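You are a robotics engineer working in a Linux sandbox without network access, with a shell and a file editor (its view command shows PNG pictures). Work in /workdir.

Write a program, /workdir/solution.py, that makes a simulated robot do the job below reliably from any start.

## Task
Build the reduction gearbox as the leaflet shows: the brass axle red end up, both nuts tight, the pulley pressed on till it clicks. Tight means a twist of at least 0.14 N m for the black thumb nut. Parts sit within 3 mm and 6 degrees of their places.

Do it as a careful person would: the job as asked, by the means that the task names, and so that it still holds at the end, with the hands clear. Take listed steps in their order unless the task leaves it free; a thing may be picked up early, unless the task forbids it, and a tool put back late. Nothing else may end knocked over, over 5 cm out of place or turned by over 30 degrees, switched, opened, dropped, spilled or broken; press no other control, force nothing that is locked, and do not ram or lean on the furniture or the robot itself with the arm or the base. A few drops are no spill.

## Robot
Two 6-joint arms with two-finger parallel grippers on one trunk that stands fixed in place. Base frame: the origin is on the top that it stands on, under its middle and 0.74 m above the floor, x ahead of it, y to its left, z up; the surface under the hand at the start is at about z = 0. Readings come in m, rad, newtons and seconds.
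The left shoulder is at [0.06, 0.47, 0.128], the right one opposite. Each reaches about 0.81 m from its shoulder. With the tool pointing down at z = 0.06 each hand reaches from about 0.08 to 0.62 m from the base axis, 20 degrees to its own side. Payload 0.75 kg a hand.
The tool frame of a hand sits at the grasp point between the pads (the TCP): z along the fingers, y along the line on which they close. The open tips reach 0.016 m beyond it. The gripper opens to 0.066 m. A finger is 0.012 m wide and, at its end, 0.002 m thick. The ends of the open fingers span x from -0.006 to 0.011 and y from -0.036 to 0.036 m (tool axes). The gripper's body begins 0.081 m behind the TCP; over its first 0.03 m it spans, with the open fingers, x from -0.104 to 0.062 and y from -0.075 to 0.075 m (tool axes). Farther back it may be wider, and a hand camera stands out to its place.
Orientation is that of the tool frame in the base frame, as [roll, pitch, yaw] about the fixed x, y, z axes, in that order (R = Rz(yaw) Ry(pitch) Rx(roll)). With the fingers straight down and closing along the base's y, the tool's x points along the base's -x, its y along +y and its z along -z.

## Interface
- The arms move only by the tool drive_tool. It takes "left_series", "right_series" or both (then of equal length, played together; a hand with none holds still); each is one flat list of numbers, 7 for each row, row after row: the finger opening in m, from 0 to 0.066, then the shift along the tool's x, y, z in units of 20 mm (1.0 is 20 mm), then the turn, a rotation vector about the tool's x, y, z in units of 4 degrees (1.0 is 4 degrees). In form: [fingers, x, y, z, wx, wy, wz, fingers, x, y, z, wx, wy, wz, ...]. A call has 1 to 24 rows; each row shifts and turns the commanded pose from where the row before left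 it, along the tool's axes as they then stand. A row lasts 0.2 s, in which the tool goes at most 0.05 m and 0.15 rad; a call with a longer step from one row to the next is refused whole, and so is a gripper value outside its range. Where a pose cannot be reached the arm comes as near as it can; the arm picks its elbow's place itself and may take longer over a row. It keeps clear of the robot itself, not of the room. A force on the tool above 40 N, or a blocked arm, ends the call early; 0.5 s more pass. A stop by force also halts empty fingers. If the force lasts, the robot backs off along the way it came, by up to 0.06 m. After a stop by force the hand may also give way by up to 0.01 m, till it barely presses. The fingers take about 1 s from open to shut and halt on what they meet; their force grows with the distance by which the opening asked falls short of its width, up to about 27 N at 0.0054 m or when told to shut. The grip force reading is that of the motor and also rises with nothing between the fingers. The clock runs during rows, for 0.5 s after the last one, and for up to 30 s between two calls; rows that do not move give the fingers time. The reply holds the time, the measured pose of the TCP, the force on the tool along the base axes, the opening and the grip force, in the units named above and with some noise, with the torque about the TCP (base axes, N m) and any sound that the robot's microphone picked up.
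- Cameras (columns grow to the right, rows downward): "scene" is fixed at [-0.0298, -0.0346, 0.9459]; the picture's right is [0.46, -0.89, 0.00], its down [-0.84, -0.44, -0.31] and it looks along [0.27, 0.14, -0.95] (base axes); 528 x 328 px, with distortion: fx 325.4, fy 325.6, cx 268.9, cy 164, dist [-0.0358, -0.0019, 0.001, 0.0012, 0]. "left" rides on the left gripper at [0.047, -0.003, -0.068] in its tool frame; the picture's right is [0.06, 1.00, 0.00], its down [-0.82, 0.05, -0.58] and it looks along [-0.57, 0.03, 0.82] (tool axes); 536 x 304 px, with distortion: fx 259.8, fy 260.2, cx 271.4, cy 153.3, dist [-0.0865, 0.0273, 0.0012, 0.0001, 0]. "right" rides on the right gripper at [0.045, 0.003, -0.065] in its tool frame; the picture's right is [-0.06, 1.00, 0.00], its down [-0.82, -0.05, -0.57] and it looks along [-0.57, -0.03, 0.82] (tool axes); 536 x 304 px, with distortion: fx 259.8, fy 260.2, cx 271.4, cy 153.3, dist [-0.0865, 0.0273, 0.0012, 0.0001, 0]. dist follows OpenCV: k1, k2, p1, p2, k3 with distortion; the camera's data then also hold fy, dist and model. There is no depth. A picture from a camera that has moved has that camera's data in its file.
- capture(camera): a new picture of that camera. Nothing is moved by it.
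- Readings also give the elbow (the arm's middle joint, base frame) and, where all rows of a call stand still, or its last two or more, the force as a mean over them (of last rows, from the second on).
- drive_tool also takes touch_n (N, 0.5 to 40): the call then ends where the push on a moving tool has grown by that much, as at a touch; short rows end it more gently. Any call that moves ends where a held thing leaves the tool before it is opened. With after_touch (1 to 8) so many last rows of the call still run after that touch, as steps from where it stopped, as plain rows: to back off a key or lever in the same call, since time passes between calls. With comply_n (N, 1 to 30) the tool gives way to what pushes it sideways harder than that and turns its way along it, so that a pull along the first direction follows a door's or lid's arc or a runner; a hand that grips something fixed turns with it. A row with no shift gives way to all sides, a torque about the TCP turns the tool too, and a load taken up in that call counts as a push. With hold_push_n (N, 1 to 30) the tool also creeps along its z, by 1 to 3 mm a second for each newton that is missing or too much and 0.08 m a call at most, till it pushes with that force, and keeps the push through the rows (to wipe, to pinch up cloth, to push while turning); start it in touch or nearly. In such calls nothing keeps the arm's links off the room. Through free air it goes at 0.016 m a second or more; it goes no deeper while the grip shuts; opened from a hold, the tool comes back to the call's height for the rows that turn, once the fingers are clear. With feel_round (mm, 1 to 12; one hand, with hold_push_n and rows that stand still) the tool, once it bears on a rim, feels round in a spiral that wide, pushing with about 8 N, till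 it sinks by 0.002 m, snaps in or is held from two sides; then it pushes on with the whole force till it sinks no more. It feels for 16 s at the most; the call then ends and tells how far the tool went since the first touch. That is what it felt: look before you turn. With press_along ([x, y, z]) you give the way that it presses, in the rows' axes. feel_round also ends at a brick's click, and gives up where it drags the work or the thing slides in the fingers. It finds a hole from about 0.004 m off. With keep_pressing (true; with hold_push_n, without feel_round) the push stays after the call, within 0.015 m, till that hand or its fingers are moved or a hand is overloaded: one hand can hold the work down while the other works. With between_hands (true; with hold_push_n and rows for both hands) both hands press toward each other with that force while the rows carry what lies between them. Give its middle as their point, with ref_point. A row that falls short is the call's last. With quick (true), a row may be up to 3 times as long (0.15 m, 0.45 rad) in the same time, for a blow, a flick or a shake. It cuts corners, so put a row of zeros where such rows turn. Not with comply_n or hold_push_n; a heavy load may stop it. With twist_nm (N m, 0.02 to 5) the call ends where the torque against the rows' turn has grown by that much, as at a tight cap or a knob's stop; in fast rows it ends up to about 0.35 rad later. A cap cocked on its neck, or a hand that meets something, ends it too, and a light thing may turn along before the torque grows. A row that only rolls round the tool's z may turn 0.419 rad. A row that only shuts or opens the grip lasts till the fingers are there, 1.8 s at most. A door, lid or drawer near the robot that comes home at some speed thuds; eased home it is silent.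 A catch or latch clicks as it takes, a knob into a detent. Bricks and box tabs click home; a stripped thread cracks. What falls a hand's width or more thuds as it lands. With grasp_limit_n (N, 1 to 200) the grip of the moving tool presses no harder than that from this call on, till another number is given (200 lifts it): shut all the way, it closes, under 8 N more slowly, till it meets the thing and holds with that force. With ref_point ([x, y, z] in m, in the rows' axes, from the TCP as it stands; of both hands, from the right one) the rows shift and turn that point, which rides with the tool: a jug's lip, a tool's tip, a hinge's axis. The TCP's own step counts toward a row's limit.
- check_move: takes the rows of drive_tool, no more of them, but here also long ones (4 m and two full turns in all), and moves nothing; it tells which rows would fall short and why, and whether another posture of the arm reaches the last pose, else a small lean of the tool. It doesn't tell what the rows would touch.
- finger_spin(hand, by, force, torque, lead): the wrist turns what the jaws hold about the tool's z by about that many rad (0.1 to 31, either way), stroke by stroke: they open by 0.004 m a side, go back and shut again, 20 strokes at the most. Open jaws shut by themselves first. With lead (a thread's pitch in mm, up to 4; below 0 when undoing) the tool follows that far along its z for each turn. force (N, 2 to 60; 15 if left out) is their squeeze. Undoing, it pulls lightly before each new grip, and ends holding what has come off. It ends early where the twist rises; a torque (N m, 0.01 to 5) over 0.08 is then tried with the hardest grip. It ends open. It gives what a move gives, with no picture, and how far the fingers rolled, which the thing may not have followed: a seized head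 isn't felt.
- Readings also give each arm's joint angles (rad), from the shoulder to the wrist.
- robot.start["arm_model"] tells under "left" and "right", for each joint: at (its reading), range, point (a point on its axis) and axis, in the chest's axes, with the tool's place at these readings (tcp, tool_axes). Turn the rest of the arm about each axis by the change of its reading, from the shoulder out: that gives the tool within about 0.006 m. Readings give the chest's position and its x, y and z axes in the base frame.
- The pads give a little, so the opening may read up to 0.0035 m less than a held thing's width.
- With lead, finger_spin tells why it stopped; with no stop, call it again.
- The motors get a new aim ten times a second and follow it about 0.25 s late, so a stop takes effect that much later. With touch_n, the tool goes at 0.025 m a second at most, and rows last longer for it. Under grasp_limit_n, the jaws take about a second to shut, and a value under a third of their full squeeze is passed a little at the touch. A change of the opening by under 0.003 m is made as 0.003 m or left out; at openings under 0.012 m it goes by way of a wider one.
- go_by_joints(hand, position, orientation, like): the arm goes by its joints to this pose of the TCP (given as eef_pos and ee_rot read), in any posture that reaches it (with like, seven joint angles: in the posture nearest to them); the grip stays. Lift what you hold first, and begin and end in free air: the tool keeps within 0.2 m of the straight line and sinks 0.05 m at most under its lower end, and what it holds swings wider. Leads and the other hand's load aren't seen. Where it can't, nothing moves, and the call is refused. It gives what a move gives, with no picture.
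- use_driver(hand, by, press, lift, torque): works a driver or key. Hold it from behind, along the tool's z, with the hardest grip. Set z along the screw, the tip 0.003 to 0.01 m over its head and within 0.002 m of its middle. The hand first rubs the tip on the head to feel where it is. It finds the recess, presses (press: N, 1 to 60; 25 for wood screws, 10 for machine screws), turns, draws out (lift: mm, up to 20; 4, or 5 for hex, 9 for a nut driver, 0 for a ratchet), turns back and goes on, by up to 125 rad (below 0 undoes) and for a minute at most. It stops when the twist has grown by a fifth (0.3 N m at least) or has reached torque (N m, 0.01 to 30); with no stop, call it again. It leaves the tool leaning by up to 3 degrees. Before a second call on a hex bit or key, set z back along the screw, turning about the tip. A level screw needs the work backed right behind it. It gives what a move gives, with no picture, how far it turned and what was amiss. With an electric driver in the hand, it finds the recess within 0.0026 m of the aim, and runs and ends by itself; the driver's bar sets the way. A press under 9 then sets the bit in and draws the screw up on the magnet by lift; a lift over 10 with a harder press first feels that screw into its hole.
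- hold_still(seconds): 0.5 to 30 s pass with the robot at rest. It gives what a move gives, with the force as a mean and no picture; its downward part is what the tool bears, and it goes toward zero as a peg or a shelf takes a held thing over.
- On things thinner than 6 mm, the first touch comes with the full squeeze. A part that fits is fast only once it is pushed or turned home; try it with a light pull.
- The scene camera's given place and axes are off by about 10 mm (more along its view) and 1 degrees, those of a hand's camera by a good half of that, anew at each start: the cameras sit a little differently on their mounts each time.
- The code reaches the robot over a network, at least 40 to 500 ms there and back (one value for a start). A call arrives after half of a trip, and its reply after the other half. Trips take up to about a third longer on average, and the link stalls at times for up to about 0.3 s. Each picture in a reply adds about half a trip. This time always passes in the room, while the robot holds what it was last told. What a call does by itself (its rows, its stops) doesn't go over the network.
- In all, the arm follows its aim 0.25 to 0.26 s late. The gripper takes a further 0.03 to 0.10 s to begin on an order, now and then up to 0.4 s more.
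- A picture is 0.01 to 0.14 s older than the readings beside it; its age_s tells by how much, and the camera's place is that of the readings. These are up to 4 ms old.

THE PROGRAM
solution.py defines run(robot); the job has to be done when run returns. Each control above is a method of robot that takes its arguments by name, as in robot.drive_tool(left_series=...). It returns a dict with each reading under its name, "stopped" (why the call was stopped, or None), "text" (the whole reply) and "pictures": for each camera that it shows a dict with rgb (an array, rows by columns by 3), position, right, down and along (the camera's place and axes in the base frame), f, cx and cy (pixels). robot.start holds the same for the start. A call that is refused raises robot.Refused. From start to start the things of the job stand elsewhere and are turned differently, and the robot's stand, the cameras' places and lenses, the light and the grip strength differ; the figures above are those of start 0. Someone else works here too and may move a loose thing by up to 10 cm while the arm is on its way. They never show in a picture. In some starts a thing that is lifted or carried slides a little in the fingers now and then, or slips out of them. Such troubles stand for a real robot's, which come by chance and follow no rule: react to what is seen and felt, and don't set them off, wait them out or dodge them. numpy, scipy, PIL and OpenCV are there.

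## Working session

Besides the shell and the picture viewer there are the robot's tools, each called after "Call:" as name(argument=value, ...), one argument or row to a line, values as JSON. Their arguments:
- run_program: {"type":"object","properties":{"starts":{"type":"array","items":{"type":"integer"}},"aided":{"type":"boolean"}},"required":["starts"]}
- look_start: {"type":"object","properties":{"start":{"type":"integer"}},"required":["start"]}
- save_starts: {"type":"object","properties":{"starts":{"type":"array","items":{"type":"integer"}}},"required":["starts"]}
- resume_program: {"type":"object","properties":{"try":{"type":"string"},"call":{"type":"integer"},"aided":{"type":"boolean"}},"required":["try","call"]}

Start 0 reads:
clock: 0.0
left_eef_pos: [0.3853, 0.317, 0.2172]
left_ee_rot: [3.134, -0.019, 3.138]
left_wrist_force: [0.0, 0.3, -0.1]
left_moment: [-0.04, 0.01, -0.02]
left_finger_gap: 0.066
left_grip_force: 0.0
left_joint angles: [0.44, 0.014, 0.0, 1.592, 0.002, 1.557, 0.435]
left_elbow: [0.1181, 0.4429, 0.4269]
right_eef_pos: [0.3499, -0.0335, 0.2167]
right_ee_rot: [-3.129, -0.009, -3.136]
right_wrist_force: [0.2, -0.1, 0.7]
right_moment: [0.01, 0.01, 0.01]
right_finger_gap: 0.066
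right_grip_force: 0.1
right_joint angles: [0.984, 0.745, 0.0, 0.457, 0.002, 1.955, 0.977]
right_elbow: [0.1968, -0.264, 0.308]
chest position: [0.0001, -0.0, 0.1279]
chest axes: [[1.0, 0.0, 0.0], [0.0, 1.0, 0.0], [0.0, 0.0, 1.0]]
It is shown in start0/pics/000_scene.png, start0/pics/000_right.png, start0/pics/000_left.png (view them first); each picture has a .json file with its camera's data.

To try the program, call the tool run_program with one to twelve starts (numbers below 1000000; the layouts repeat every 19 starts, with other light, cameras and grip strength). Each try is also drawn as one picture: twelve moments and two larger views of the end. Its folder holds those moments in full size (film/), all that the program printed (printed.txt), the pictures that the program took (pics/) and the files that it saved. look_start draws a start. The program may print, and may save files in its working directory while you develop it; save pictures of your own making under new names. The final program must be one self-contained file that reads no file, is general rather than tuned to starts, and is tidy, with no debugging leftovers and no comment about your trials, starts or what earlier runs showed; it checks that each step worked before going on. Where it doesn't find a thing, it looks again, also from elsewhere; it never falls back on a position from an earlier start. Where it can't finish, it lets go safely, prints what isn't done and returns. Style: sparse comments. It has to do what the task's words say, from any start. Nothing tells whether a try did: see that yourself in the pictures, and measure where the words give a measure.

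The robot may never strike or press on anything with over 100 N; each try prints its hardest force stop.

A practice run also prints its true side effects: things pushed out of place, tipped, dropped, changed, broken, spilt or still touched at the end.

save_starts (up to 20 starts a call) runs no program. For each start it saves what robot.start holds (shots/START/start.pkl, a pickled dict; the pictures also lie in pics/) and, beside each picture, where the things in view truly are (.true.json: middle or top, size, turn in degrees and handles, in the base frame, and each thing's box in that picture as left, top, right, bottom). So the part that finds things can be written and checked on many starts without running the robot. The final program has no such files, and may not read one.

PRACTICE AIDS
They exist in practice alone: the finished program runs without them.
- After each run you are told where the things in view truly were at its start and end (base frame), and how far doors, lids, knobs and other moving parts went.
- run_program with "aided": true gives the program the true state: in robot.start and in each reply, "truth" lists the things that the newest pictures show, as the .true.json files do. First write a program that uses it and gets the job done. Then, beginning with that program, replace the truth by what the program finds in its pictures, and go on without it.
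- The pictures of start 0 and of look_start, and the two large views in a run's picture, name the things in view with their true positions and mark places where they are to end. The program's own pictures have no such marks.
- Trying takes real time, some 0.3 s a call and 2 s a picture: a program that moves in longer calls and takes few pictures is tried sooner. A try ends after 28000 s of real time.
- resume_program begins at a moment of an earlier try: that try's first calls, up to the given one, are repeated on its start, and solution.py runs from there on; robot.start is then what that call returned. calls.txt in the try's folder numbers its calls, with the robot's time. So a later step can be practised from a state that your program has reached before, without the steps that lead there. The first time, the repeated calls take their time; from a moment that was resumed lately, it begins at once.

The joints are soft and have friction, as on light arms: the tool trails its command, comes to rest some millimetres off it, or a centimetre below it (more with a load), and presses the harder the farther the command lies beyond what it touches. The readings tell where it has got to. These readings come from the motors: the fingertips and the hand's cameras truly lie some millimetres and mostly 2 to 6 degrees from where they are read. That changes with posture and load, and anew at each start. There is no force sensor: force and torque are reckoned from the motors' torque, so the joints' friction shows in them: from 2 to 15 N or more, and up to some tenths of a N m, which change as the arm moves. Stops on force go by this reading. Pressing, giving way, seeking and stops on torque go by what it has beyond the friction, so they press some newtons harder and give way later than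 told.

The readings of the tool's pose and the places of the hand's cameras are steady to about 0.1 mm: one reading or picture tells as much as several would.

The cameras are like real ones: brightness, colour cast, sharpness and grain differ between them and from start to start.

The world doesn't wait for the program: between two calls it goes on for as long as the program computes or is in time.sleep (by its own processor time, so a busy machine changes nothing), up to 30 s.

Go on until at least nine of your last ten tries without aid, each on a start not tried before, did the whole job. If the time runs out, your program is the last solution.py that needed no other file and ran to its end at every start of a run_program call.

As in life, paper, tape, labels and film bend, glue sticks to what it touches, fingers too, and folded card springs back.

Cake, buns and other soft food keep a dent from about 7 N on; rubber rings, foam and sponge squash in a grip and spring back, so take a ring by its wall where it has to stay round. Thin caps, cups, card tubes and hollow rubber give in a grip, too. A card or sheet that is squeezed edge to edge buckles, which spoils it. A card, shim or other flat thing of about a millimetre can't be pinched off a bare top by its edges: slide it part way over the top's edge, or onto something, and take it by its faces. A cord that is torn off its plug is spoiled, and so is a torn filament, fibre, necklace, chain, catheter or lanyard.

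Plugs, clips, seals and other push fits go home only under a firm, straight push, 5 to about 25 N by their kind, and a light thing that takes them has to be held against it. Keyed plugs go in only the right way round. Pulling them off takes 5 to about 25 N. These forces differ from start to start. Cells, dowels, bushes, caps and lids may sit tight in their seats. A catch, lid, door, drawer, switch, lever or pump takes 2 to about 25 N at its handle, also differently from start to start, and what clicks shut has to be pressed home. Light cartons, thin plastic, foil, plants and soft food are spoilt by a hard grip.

```bash
cd /workdir; ls -laR . | head -50; cat start0/pics/*.json; nproc; free -g; python3 -V; pip list 2>/dev/null
```

```text
.:
total 16
drwxr-xr-x  4 agent agent 4096 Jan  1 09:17 .
drwxr-xr-x 22 root  root  4096 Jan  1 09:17 ..
drwxr-xr-x  2 agent agent 4096 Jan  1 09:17 pics
drwxr-xr-x  3 agent agent 4096 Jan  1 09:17 start0

./pics:
total 8
drwxr-xr-x 2 agent agent 4096 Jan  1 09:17 .
drwxr-xr-x 4 agent agent 4096 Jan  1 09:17 ..

./start0:
total 12
drwxr-xr-x 3 agent agent 4096 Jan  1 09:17 .
drwxr-xr-x 4 agent agent 4096 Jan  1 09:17 ..
drwxr-xr-x 2 agent agent 4096 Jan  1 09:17 pics

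./start0/pics:
total 760
drwxr-xr-x 2 agent agent   4096 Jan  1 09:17 .
drwxr-xr-x 3 agent agent   4096 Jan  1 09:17 ..
-rw-r--r-- 1 agent agent    274 Jan  1  1970 000_left.json
-rw-r--r-- 1 agent agent 200726 Jan  1  1970 000_left.png
-rw-r--r-- 1 agent agent    274 Jan  1  1970 000_right.json
-rw-r--r-- 1 agent agent 251225 Jan  1  1970 000_right.png
-rw-r--r-- 1 agent agent    276 Jan  1  1970 000_scene.json
-rw-r--r-- 1 agent agent 295977 Jan  1  1970 000_scene.png
{"position": [0.34, 0.3129, 0.2866], "right": [-0.0569, 0.9984, 0.0082], "down": [0.8276, 0.0425, 0.5598], "along": [0.5585, 0.0386, -0.8286], "f": 259.8, "cx": 271.4, "cy": 153.3, "fy": 260.2, "dist": [-0.0865, 0.0273, 0.0012, 0.0001, 0], "model": "radial", "age_s": 0.044}{"position": [0.306, -0.03, 0.2821], "right": [0.0531, 0.9985, -0.0127], "down": [0.822, -0.0365, 0.5683], "along": [0.567, -0.0407, -0.8228], "f": 259.8, "cx": 271.4, "cy": 153.3, "fy": 260.2, "dist": [-0.0865, 0.0273, 0.0012, 0.0001, 0], "model": "radial", "age_s": 0.036}{"position": [-0.0298, -0.0346, 0.9459], "right": [0.463, -0.8864, 0.0], "down": [-0.8429, -0.4403, -0.3092], "along": [0.2741, 0.1432, -0.951], "f": 325.4, "cx": 268.9, "cy": 164.0, "fy": 325.6, "dist": [-0.0358, -0.0019, 0.001, 0.0012, 0], "model": "radial", "age_s": 0.037}2
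               total        used        free      shared  buff/cache   available
Mem:               3           0           3           0           0           3
Swap:              0           0           0
Python 3.13.15
```

View /workdir/start0/pics/000_scene.png

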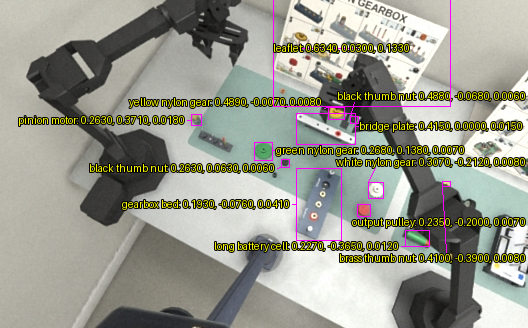

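View /workdir/start0/pics/000_right.png

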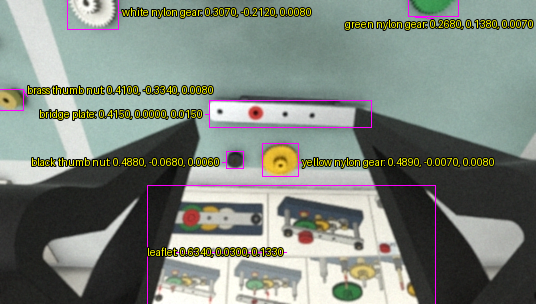

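View /workdir/start0/pics/000_left.png

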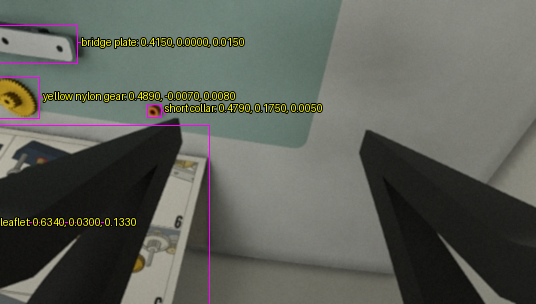

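Call:
save_starts(
  starts=[0,1,2,3,4,5,6,7,8,9,10,11,12,13,14,15,16,17,18],
)

```text
shots/0: start.pkl, pics/000_scene.true.json, pics/000_right.true.json, pics/000_left.true.json
shots/1: start.pkl, pics/000_scene.true.json, pics/000_right.true.json, pics/000_left.true.json
shots/2: start.pkl, pics/000_scene.true.json, pics/000_right.true.json, pics/000_left.true.json
shots/3: start.pkl, pics/000_scene.true.json, pics/000_right.true.json, pics/000_left.true.json
shots/4: start.pkl, pics/000_scene.true.json, pics/000_right.true.json, pics/000_left.true.json
shots/5: start.pkl, pics/000_scene.true.json, pics/000_right.true.json, pics/000_left.true.json
shots/6: start.pkl, pics/000_scene.true.json, pics/000_right.true.json, pics/000_left.true.json
shots/7: start.pkl, pics/000_scene.true.json, pics/000_right.true.json, pics/000_left.true.json
shots/8: start.pkl, pics/000_scene.true.json, pics/000_right.true.json, pics/000_left.true.json
shots/9: start.pkl, pics/000_scene.true.json, pics/000_right.true.json, pics/000_left.true.json
shots/10: start.pkl, pics/000_scene.true.json, pics/000_right.true.json, pics/000_left.true.json
shots/11: start.pkl, pics/000_scene.true.json, pics/000_right.true.json, pics/000_left.true.json
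shots/12: start.pkl, pics/000_scene.true.json, pics/000_right.true.json, pics/000_left.true.json
shots/13: start.pkl, pics/000_scene.true.json, pics/000_right.true.json, pics/000_left.true.json
shots/14: start.pkl, pics/000_scene.true.json, pics/000_right.true.json, pics/000_left.true.json
shots/15: start.pkl, pics/000_scene.true.json, pics/000_right.true.json, pics/000_left.true.json
shots/16: start.pkl, pics/000_scene.true.json, pics/000_right.true.json, pics/000_left.true.json
shots/17: start.pkl, pics/000_scene.true.json, pics/000_right.true.json, pics/000_left.true.json
shots/18: start.pkl, pics/000_scene.true.json, pics/000_right.true.json, pics/000_left.true.json
```

```bash
cd /workdir; cat > /tmp/a.py <<'E'
import json,glob,pickle
for s in range(19):
    d={}
    print('== start',s)
    seen=set()
    for c in ['scene','left','right']:
        for t in json.load(open(f'shots/{s}/pics/000_{c}.true.json'))['things']:
            k=(t['name'],tuple(t['centre']))
            if k in seen: continue
            seen.add(k)
    allt={}
    for c in ['scene','left','right']:
        for t in json.load(open(f'shots/{s}/pics/000_{c}.true.json'))['things']:
            allt[(t['name'],tuple(t['centre']))]=t
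    if s<4:
      for k in sorted(allt):
        t=allt[k]; print('  ',t['name'],t['centre'],t['size'],t['yaw'],t['tilt'],t['foot_top_z'],{a:b for a,b in t.items() if a not in('name','centre','size','yaw','tilt','foot_top_z','box')})
    else: print(sorted(k[0] for k in allt))
d=pickle.load(open('shots/0/start.pkl','rb'))
for k,v in d.items():
    if k!='pictures': print(k,':',v)
for k,v in d['pictures'].items(): print(k,{a:(b if a!='rgb' else b.shape) for a,b in v.items()})
E
python3 /tmp/a.py
```

```text
== start 0
   black thumb nut [0.263, 0.063, 0.006] [0.022, 0.022, 0.012] -143.0 0 [0.0, 0.012] {}
   black thumb nut [0.488, -0.068, 0.006] [0.022, 0.022, 0.012] 140.0 0 [0.0, 0.012] {}
   brass thumb nut [0.41, -0.39, 0.008] [0.022, 0.022, 0.016] -90.0 0 [0.0, 0.016] {}
   brass thumb nut [0.41, -0.334, 0.008] [0.022, 0.022, 0.016] -90.0 0 [0.0, 0.016] {}
   bridge plate [0.415, 0.0, 0.015] [0.192, 0.024, 0.006] -90.0 0 [0.012, 0.018] {}
   gearbox bed [0.193, -0.076, 0.041] [0.196, 0.064, 0.081] -177.0 0 [0.0, 0.081] {}
   green nylon gear [0.268, 0.138, 0.007] [0.052, 0.052, 0.014] 87.0 0 [0.0, 0.014] {}
   leaflet [0.634, 0.03, 0.133] [0.42, 0.193, 0.265] -90.0 0 [0.0, 0.265] {}
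   long battery cell [0.227, -0.365, 0.012] [0.065, 0.018, 0.018] -90.0 0 [0.003, 0.021] {}
   output pulley [0.235, -0.2, 0.007] [0.034, 0.034, 0.014] 14.0 0 [0.0, 0.015] {}
   pinion motor [0.263, 0.371, 0.018] [0.024, 0.024, 0.036] -79.0 0 [0.0, 0.036] {}
   short collar [0.479, 0.175, 0.005] [0.013, 0.013, 0.009] -52.0 0 [0.0, 0.009] {}
   white nylon gear [0.307, -0.212, 0.008] [0.042, 0.042, 0.016] 140.0 0 [0.0, 0.016] {}
   yellow nylon gear [0.489, -0.007, 0.008] [0.047, 0.047, 0.016] 86.0 0 [0.0, 0.016] {}
== start 1
   black thumb nut [0.246, -0.047, 0.006] [0.022, 0.022, 0.012] 142.0 0 [0.0, 0.012] {}
   black thumb nut [0.323, 0.2, 0.006] [0.022, 0.022, 0.012] 33.0 0 [0.0, 0.012] {}
   bridge plate [0.415, 0.05, 0.015] [0.192, 0.024, 0.006] -90.0 0 [0.012, 0.018] {}
   gearbox bed [0.311, -0.011, 0.041] [0.196, 0.064, 0.081] -91.0 0 [0.0, 0.081] {}
   green nylon gear [0.14, 0.285, 0.007] [0.052, 0.052, 0.014] 29.0 0 [0.0, 0.014] {}
   leaflet [0.61, 0.07, 0.133] [0.42, 0.193, 0.265] -92.0 0 [0.0, 0.265] {}
   long battery cell [0.273, -0.315, 0.012] [0.065, 0.018, 0.018] -90.0 0 [0.003, 0.021] {}
   long collar [0.224, 0.004, 0.009] [0.013, 0.013, 0.018] 37.0 0 [0.0, 0.018] {}
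   long output axle [0.23, 0.297, 0.037] [0.006, 0.006, 0.066] -90.0 0 [0.004, 0.07] {}
   output pulley [0.247, 0.21, 0.007] [0.034, 0.034, 0.014] -18.0 0 [0.0, 0.015] {}
   pinion motor [0.131, 0.037, 0.018] [0.024, 0.024, 0.036] 87.0 0 [0.0, 0.036] {}
   short collar [0.417, 0.178, 0.005] [0.013, 0.013, 0.009] 9.0 0 [0.0, 0.009] {}
   short steel axle [0.23, 0.373, 0.031] [0.006, 0.006, 0.054] -90.0 0 [0.004, 0.058] {}
   tall spacer [0.345, -0.285, 0.014] [0.014, 0.014, 0.028] -90.0 0 [0.0, 0.028] {}
   white nylon gear [0.189, 0.097, 0.008] [0.042, 0.042, 0.016] 74.0 0 [0.0, 0.016] {}
   yellow nylon gear [0.389, 0.237, 0.008] [0.047, 0.047, 0.016] 102.0 0 [0.0, 0.016] {}
== start 2
   black thumb nut [0.071, -0.141, 0.006] [0.022, 0.022, 0.012] 34.0 0 [0.0, 0.012] {}
   black thumb nut [0.285, -0.229, 0.006] [0.022, 0.022, 0.012] 77.0 0 [0.0, 0.012] {}
   brass thumb nut [0.41, -0.39, 0.008] [0.022, 0.022, 0.016] -90.0 0 [0.0, 0.016] {}
   brass thumb nut [0.41, -0.334, 0.008] [0.022, 0.022, 0.016] -90.0 0 [0.0, 0.016] {}
   bridge plate [0.415, 0.0, 0.015] [0.192, 0.024, 0.006] -90.0 0 [0.012, 0.018] {}
   drive wheel [0.365, -0.46, 0.03] [0.054, 0.054, 0.016] 90.0 90 [0.003, 0.057] {}
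   gearbox bed [0.281, -0.011, 0.041] [0.196, 0.064, 0.081] -83.0 0 [0.0, 0.081] {}
   green nylon gear [0.159, 0.154, 0.007] [0.052, 0.052, 0.014] 78.0 0 [0.0, 0.014] {}
   long collar [0.32, 0.154, 0.009] [0.013, 0.013, 0.018] 175.0 0 [0.0, 0.018] {}
   output pulley [0.191, -0.163, 0.007] [0.034, 0.034, 0.014] 0.0 0 [0.0, 0.015] {}
   pinion motor [0.177, 0.426, 0.018] [0.024, 0.024, 0.036] 47.0 0 [0.0, 0.036] {}
   robot chassis [0.31, -0.61, 0.042] [0.092, 0.164, 0.054] -90.0 0 [0.015, 0.069] {}
   tall spacer [0.345, -0.385, 0.014] [0.014, 0.014, 0.028] -90.0 0 [0.0, 0.028] {}
   tall spacer [0.345, -0.335, 0.014] [0.014, 0.014, 0.028] -90.0 0 [0.0, 0.028] {}
   white nylon gear [0.293, -0.17, 0.008] [0.042, 0.042, 0.016] 16.0 0 [0.0, 0.016] {}
   yellow nylon gear [0.166, 0.239, 0.008] [0.047, 0.047, 0.016] 173.0 0 [0.0, 0.016] {}
== start 3
   black thumb nut [0.246, 0.146, 0.006] [0.022, 0.022, 0.012] -97.0 0 [0.0, 0.012] {}
   black thumb nut [0.313, -0.034, 0.006] [0.022, 0.022, 0.012] 169.0 0 [0.0, 0.012] {}
   brass thumb nut [0.41, -0.39, 0.008] [0.022, 0.022, 0.016] -90.0 0 [0.0, 0.016] {}
   brass thumb nut [0.41, -0.334, 0.008] [0.022, 0.022, 0.016] -90.0 0 [0.0, 0.016] {}
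   bridge plate [0.415, 0.0, 0.015] [0.192, 0.024, 0.006] -90.0 0 [0.012, 0.018] {}
   drive wheel [0.365, -0.46, 0.03] [0.054, 0.054, 0.016] 90.0 90 [0.003, 0.057] {}
   gearbox bed [0.175, 0.011, 0.041] [0.196, 0.064, 0.081] 17.0 0 [0.0, 0.081] {}
   green nylon gear [0.318, 0.211, 0.007] [0.052, 0.052, 0.014] 100.0 0 [0.0, 0.014] {}
   output pulley [0.354, -0.226, 0.007] [0.034, 0.034, 0.014] -134.0 0 [0.0, 0.015] {}
   pinion motor [0.266, 0.392, 0.018] [0.024, 0.024, 0.036] -151.0 0 [0.0, 0.036] {}
   robot chassis [0.31, -0.61, 0.042] [0.092, 0.164, 0.054] -90.0 0 [0.015, 0.069] {}
   short collar [0.473, -0.029, 0.005] [0.013, 0.013, 0.009] 48.0 0 [0.0, 0.009] {}
   tall spacer [0.345, -0.385, 0.014] [0.014, 0.014, 0.028] -90.0 0 [0.0, 0.028] {}
   tall spacer [0.345, -0.335, 0.014] [0.014, 0.014, 0.028] -90.0 0 [0.0, 0.028] {}
   white nylon gear [0.285, -0.165, 0.008] [0.042, 0.042, 0.016] -148.0 0 [0.0, 0.016] {}
   yellow nylon gear [0.459, 0.149, 0.008] [0.047, 0.047, 0.016] 34.0 0 [0.0, 0.016] {}
== start 4
['black thumb nut', 'black thumb nut', 'brass thumb nut', 'bridge plate', 'drive wheel', 'gearbox bed', 'green nylon gear', 'leaflet', 'long battery cell', 'long battery cell', 'output pulley', 'pinion motor', 'tall spacer', 'white nylon gear', 'yellow nylon gear']
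== start 5
['black thumb nut', 'brass thumb nut', 'bridge plate', 'gearbox bed', 'green nylon gear', 'leaflet', 'long battery cell', 'long battery cell', 'long collar', 'output pulley', 'pinion motor', 'short collar', 'tall spacer', 'white nylon gear', 'yellow nylon gear']
== start 6
['black thumb nut', 'black thumb nut', 'brass thumb nut', 'brass thumb nut', 'bridge plate', 'drive wheel', 'gearbox bed', 'green nylon gear', 'long collar', 'output pulley', 'pinion motor', 'robot chassis', 'tall spacer', 'white nylon gear', 'yellow drive motor', 'yellow nylon gear']
== start 7
['black thumb nut', 'black thumb nut', 'brass thumb nut', 'bridge plate', 'gearbox bed', 'green nylon gear', 'leaflet', 'long battery cell', 'long battery cell', 'output pulley', 'pinion motor', 'short collar', 'tall spacer', 'tall spacer', 'white nylon gear', 'yellow nylon gear']
== start 8
['black thumb nut', 'black thumb nut', 'brass thumb nut', 'bridge plate', 'gearbox bed', 'green nylon gear', 'leaflet', 'long collar', 'long output axle', 'output pulley', 'pinion motor', 'short collar', 'short steel axle', 'tall spacer', 'white nylon gear', 'yellow nylon gear']
== start 9
['black thumb nut', 'black thumb nut', 'brass thumb nut', 'brass thumb nut', 'bridge plate', 'drive wheel', 'gearbox bed', 'green nylon gear', 'output pulley', 'pinion motor', 'robot chassis', 'short collar', 'tall spacer', 'white nylon gear', 'yellow drive motor', 'yellow nylon gear']
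== start 10
['black thumb nut', 'black thumb nut', 'brass thumb nut', 'bridge plate', 'gearbox bed', 'green nylon gear', 'leaflet', 'output pulley', 'pinion motor', 'short collar', 'tall spacer', 'white nylon gear', 'yellow nylon gear']
== start 11
['black thumb nut', 'black thumb nut', 'brass thumb nut', 'brass thumb nut', 'bridge plate', 'drive wheel', 'gearbox bed', 'green nylon gear', 'long collar', 'long output axle', 'output pulley', 'pinion motor', 'short collar', 'tall spacer', 'white nylon gear', 'yellow nylon gear']
== start 12
['black thumb nut', 'black thumb nut', 'bridge plate', 'gearbox bed', 'green nylon gear', 'leaflet', 'long battery cell', 'long battery cell', 'long collar', 'output pulley', 'pinion motor', 'short collar', 'tall spacer', 'tall spacer', 'white nylon gear', 'yellow nylon gear']
== start 13
['black thumb nut', 'black thumb nut', 'brass thumb nut', 'bridge plate', 'drive wheel', 'gearbox bed', 'green nylon gear', 'long collar', 'long output axle', 'output pulley', 'pinion motor', 'short steel axle', 'short steel axle', 'tall spacer', 'white nylon gear', 'yellow nylon gear']
== start 14
['black thumb nut', 'black thumb nut', 'brass thumb nut', 'bridge plate', 'drive wheel', 'gearbox bed', 'green nylon gear', 'long collar', 'long output axle', 'output pulley', 'pinion motor', 'short collar', 'short steel axle', 'short steel axle', 'white nylon gear', 'yellow nylon gear']
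== start 15
['black thumb nut', 'black thumb nut', 'brass thumb nut', 'bridge plate', 'gearbox bed', 'green nylon gear', 'leaflet', 'long battery cell', 'long battery cell', 'long collar', 'output pulley', 'pinion motor', 'short collar', 'tall spacer', 'white nylon gear', 'yellow nylon gear']
== start 16
['black thumb nut', 'black thumb nut', 'brass thumb nut', 'bridge plate', 'gearbox bed', 'green nylon gear', 'leaflet', 'long collar', 'long output axle', 'output pulley', 'pinion motor', 'short collar', 'short steel axle', 'short steel axle', 'white nylon gear', 'yellow nylon gear']
== start 17
['black thumb nut', 'black thumb nut', 'bridge plate', 'gearbox bed', 'green nylon gear', 'leaflet', 'long collar', 'long output axle', 'output pulley', 'pinion motor', 'short collar', 'short steel axle', 'short steel axle', 'tall spacer', 'white nylon gear', 'yellow nylon gear']
== start 18
['black thumb nut', 'black thumb nut', 'brass thumb nut', 'bridge plate', 'gearbox bed', 'green nylon gear', 'leaflet', 'long battery cell', 'long battery cell', 'long output axle', 'output pulley', 'pinion motor', 'tall spacer', 'white nylon gear', 'yellow nylon gear']
stopped : None
text : clock: 0.0
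left_eef_pos: [0.3853, 0.317, 0.2172]
left_ee_rot: [3.134, -0.019, 3.138]
left_wrist_force: [0.0, 0.3, -0.1]
left_moment: [-0.04, 0.01, -0.02]
left_finger_gap: 0.066
left_grip_force: 0.0
left_joint angles: [0.44, 0.014, 0.0, 1.592, 0.002, 1.557, 0.435]
left_elbow: [0.1181, 0.4429, 0.4269]
right_eef_pos: [0.3499, -0.0335, 0.2167]
right_ee_rot: [-3.129, -0.009, -3.136]
right_wrist_force: [0.2, -0.1, 0.7]
right_moment: [0.01, 0.01, 0.01]
right_finger_gap: 0.066
right_grip_force: 0.1
right_joint angles: [0.984, 0.745, 0.0, 0.457, 0.002, 1.955, 0.977]
right_elbow: [0.1968, -0.264, 0.308]
chest position: [0.0001, -0.0, 0.1279]
chest axes: [[1.0, 0.0, 0.0], [0.0, 1.0, 0.0], [0.0, 0.0, 1.0]]
clock : 0.0
left_eef_pos : [0.3853, 0.317, 0.2172]
left_ee_rot : [3.134, -0.019, 3.138]
left_wrist_force : [0.0, 0.3, -0.1]
left_moment : [-0.04, 0.01, -0.02]
left_finger_gap : 0.066
left_grip_force : 0.0
left_joint angles : [0.44, 0.014, 0.0, 1.592, 0.002, 1.557, 0.435]
left_elbow : [0.1181, 0.4429, 0.4269]
right_eef_pos : [0.3499, -0.0335, 0.2167]
right_ee_rot : [-3.129, -0.009, -3.136]
right_wrist_force : [0.2, -0.1, 0.7]
right_moment : [0.01, 0.01, 0.01]
right_finger_gap : 0.066
right_grip_force : 0.1
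right_joint angles : [0.984, 0.745, 0.0, 0.457, 0.002, 1.955, 0.977]
right_elbow : [0.1968, -0.264, 0.308]
chest position : [0.0001, -0.0, 0.1279]
chest axes : [[1.0, 0.0, 0.0], [0.0, 1.0, 0.0], [0.0, 0.0, 1.0]]
arm_model : {'left': {'at': [0.43912, 0.01414, 0.0, 1.59139, 0.00157, 1.55683, 0.43494], 'range': [[-3.05433, 3.05433], [-1.81514, 1.22173], [0.0, 0.0], [0.03491, 3.10669], [-3.05433, 3.05433], [-1.8326, 2.19911], [-3.05433, 3.05433]], 'point': [[0.06, 0.47, -0.048], [0.06, 0.47, 0.0], [0.06, 0.47, 0.0], [0.1177, 0.4429, 0.2992], [0.2986, 0.3579, 0.2922], [0.3891, 0.3154, 0.2888], [0.3871, 0.3162, 0.1841]], 'axis': [[0.0, 0.0, -1.0], [0.4251, 0.9051, 0.0], [0.0, 0.0, 0.0], [0.4251, 0.9051, 0.0], [-0.9046, 0.4249, 0.0346], [0.4251, 0.9051, -0.0015], [0.0193, -0.0074, 0.9998]], 'slides': [False, False, False, False, False, False, False], 'tcp': [0.3853, 0.3169, 0.0891], 'tool_axes': [[-0.9998, 0.0033, 0.0185], [0.0034, 1.0, 0.0073], [-0.0185, 0.0074, -0.9998]]}, 'right': {'at': [0.98384, 0.74473, 0.0, 0.45693, 0.0014, 1.95494, 0.97791], 'range': [[-3.05433, 3.05433], [-1.81514, 1.22173], [0.0, 0.0], [0.03491, 3.10669], [-3.05433, 3.05433], [-1.8326, 2.19911], [-3.05433, 3.05433]], 'point': [[0.06, -0.47, -0.048], [0.06, -0.47, 0.0], [0.06, -0.47, 0.0], [0.1969, -0.2642, 0.1802], [0.3002, -0.1089, 0.2524], [0.3518, -0.0313, 0.2885], [0.3508, -0.0325, 0.1837]], 'axis': [[0.0, 0.0, 1.0], [-0.8327, 0.5538, 0.0], [0.0, 0.0, 0.0], [-0.8327, 0.5538, 0.0], [0.5165, 0.7766, 0.3608], [-0.8329, 0.5534, 0.0013], [-0.0094, -0.0119, -0.9999]], 'slides': [False, False, False, False, False, False, False], 'tcp': [0.35, -0.0336, 0.0888], 'tool_axes': [[-0.9999, -0.0056, 0.0087], [-0.0057, 0.9999, -0.0118], [-0.0086, -0.0119, -0.9999]]}}
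scene {'position': array([-0.0298, -0.0346,  0.9459]), 'right': array([ 0.463 , -0.8864,  0.    ]), 'down': array([-0.8429, -0.4403, -0.3092]), 'along': array([ 0.2741,  0.1432, -0.951 ]), 'f': 325.4, 'cx': 268.9, 'cy': 164.0, 'fy': 325.6, 'dist': array([-0.0358, -0.0019,  0.001 ,  0.0012,  0.    ]), 'model': 'radial', 'age_s': 0.037, 'rgb': (328, 528, 3)}
right {'position': array([ 0.306 , -0.03  ,  0.2821]), 'right': array([ 0.0531,  0.9985, -0.0127]), 'down': array([ 0.822 , -0.0365,  0.5683]), 'along': array([ 0.567 , -0.0407, -0.8228]), 'f': 259.8, 'cx': 271.4, 'cy': 153.3, 'fy': 260.2, 'dist': array([-0.0865,  0.0273,  0.0012,  0.0001,  0.    ]), 'model': 'radial', 'age_s': 0.036, 'rgb': (304, 536, 3)}
left {'position': array([0.34  , 0.3129, 0.2866]), 'right': array([-0.0569,  0.9984,  0.0082]), 'down': array([0.8276, 0.0425, 0.5598]), 'along': array([ 0.5585,  0.0386, -0.8286]), 'f': 259.8, 'cx': 271.4, 'cy': 153.3, 'fy': 260.2, 'dist': array([-0.0865,  0.0273,  0.0012,  0.0001,  0.    ]), 'model': 'radial', 'age_s': 0.044, 'rgb': (304, 536, 3)}
```

```bash
cd /workdir; cat > /tmp/b.py <<'E'
import pickle,cv2,numpy as np
def im(s,c):
    return pickle.load(open(f'shots/{s}/start.pkl','rb'))['pictures'][c]['rgb'][:,:,::-1]
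cv2.imwrite('/tmp/s0.png',cv2.resize(im(0,'scene'),None,fx=3,fy=3,interpolation=cv2.INTER_CUBIC))
for j,r in enumerate([range(1,7),range(7,13),range(13,19)]):
    ims=[cv2.resize(im(s,'scene'),(792,492),interpolation=cv2.INTER_CUBIC) for s in r]
    cv2.imwrite(f'/tmp/m{j}.png',np.vstack([np.hstack(ims[i:i+2]) for i in (0,2,4)]))
E
python3 /tmp/b.py
```

```text
(no output)
```

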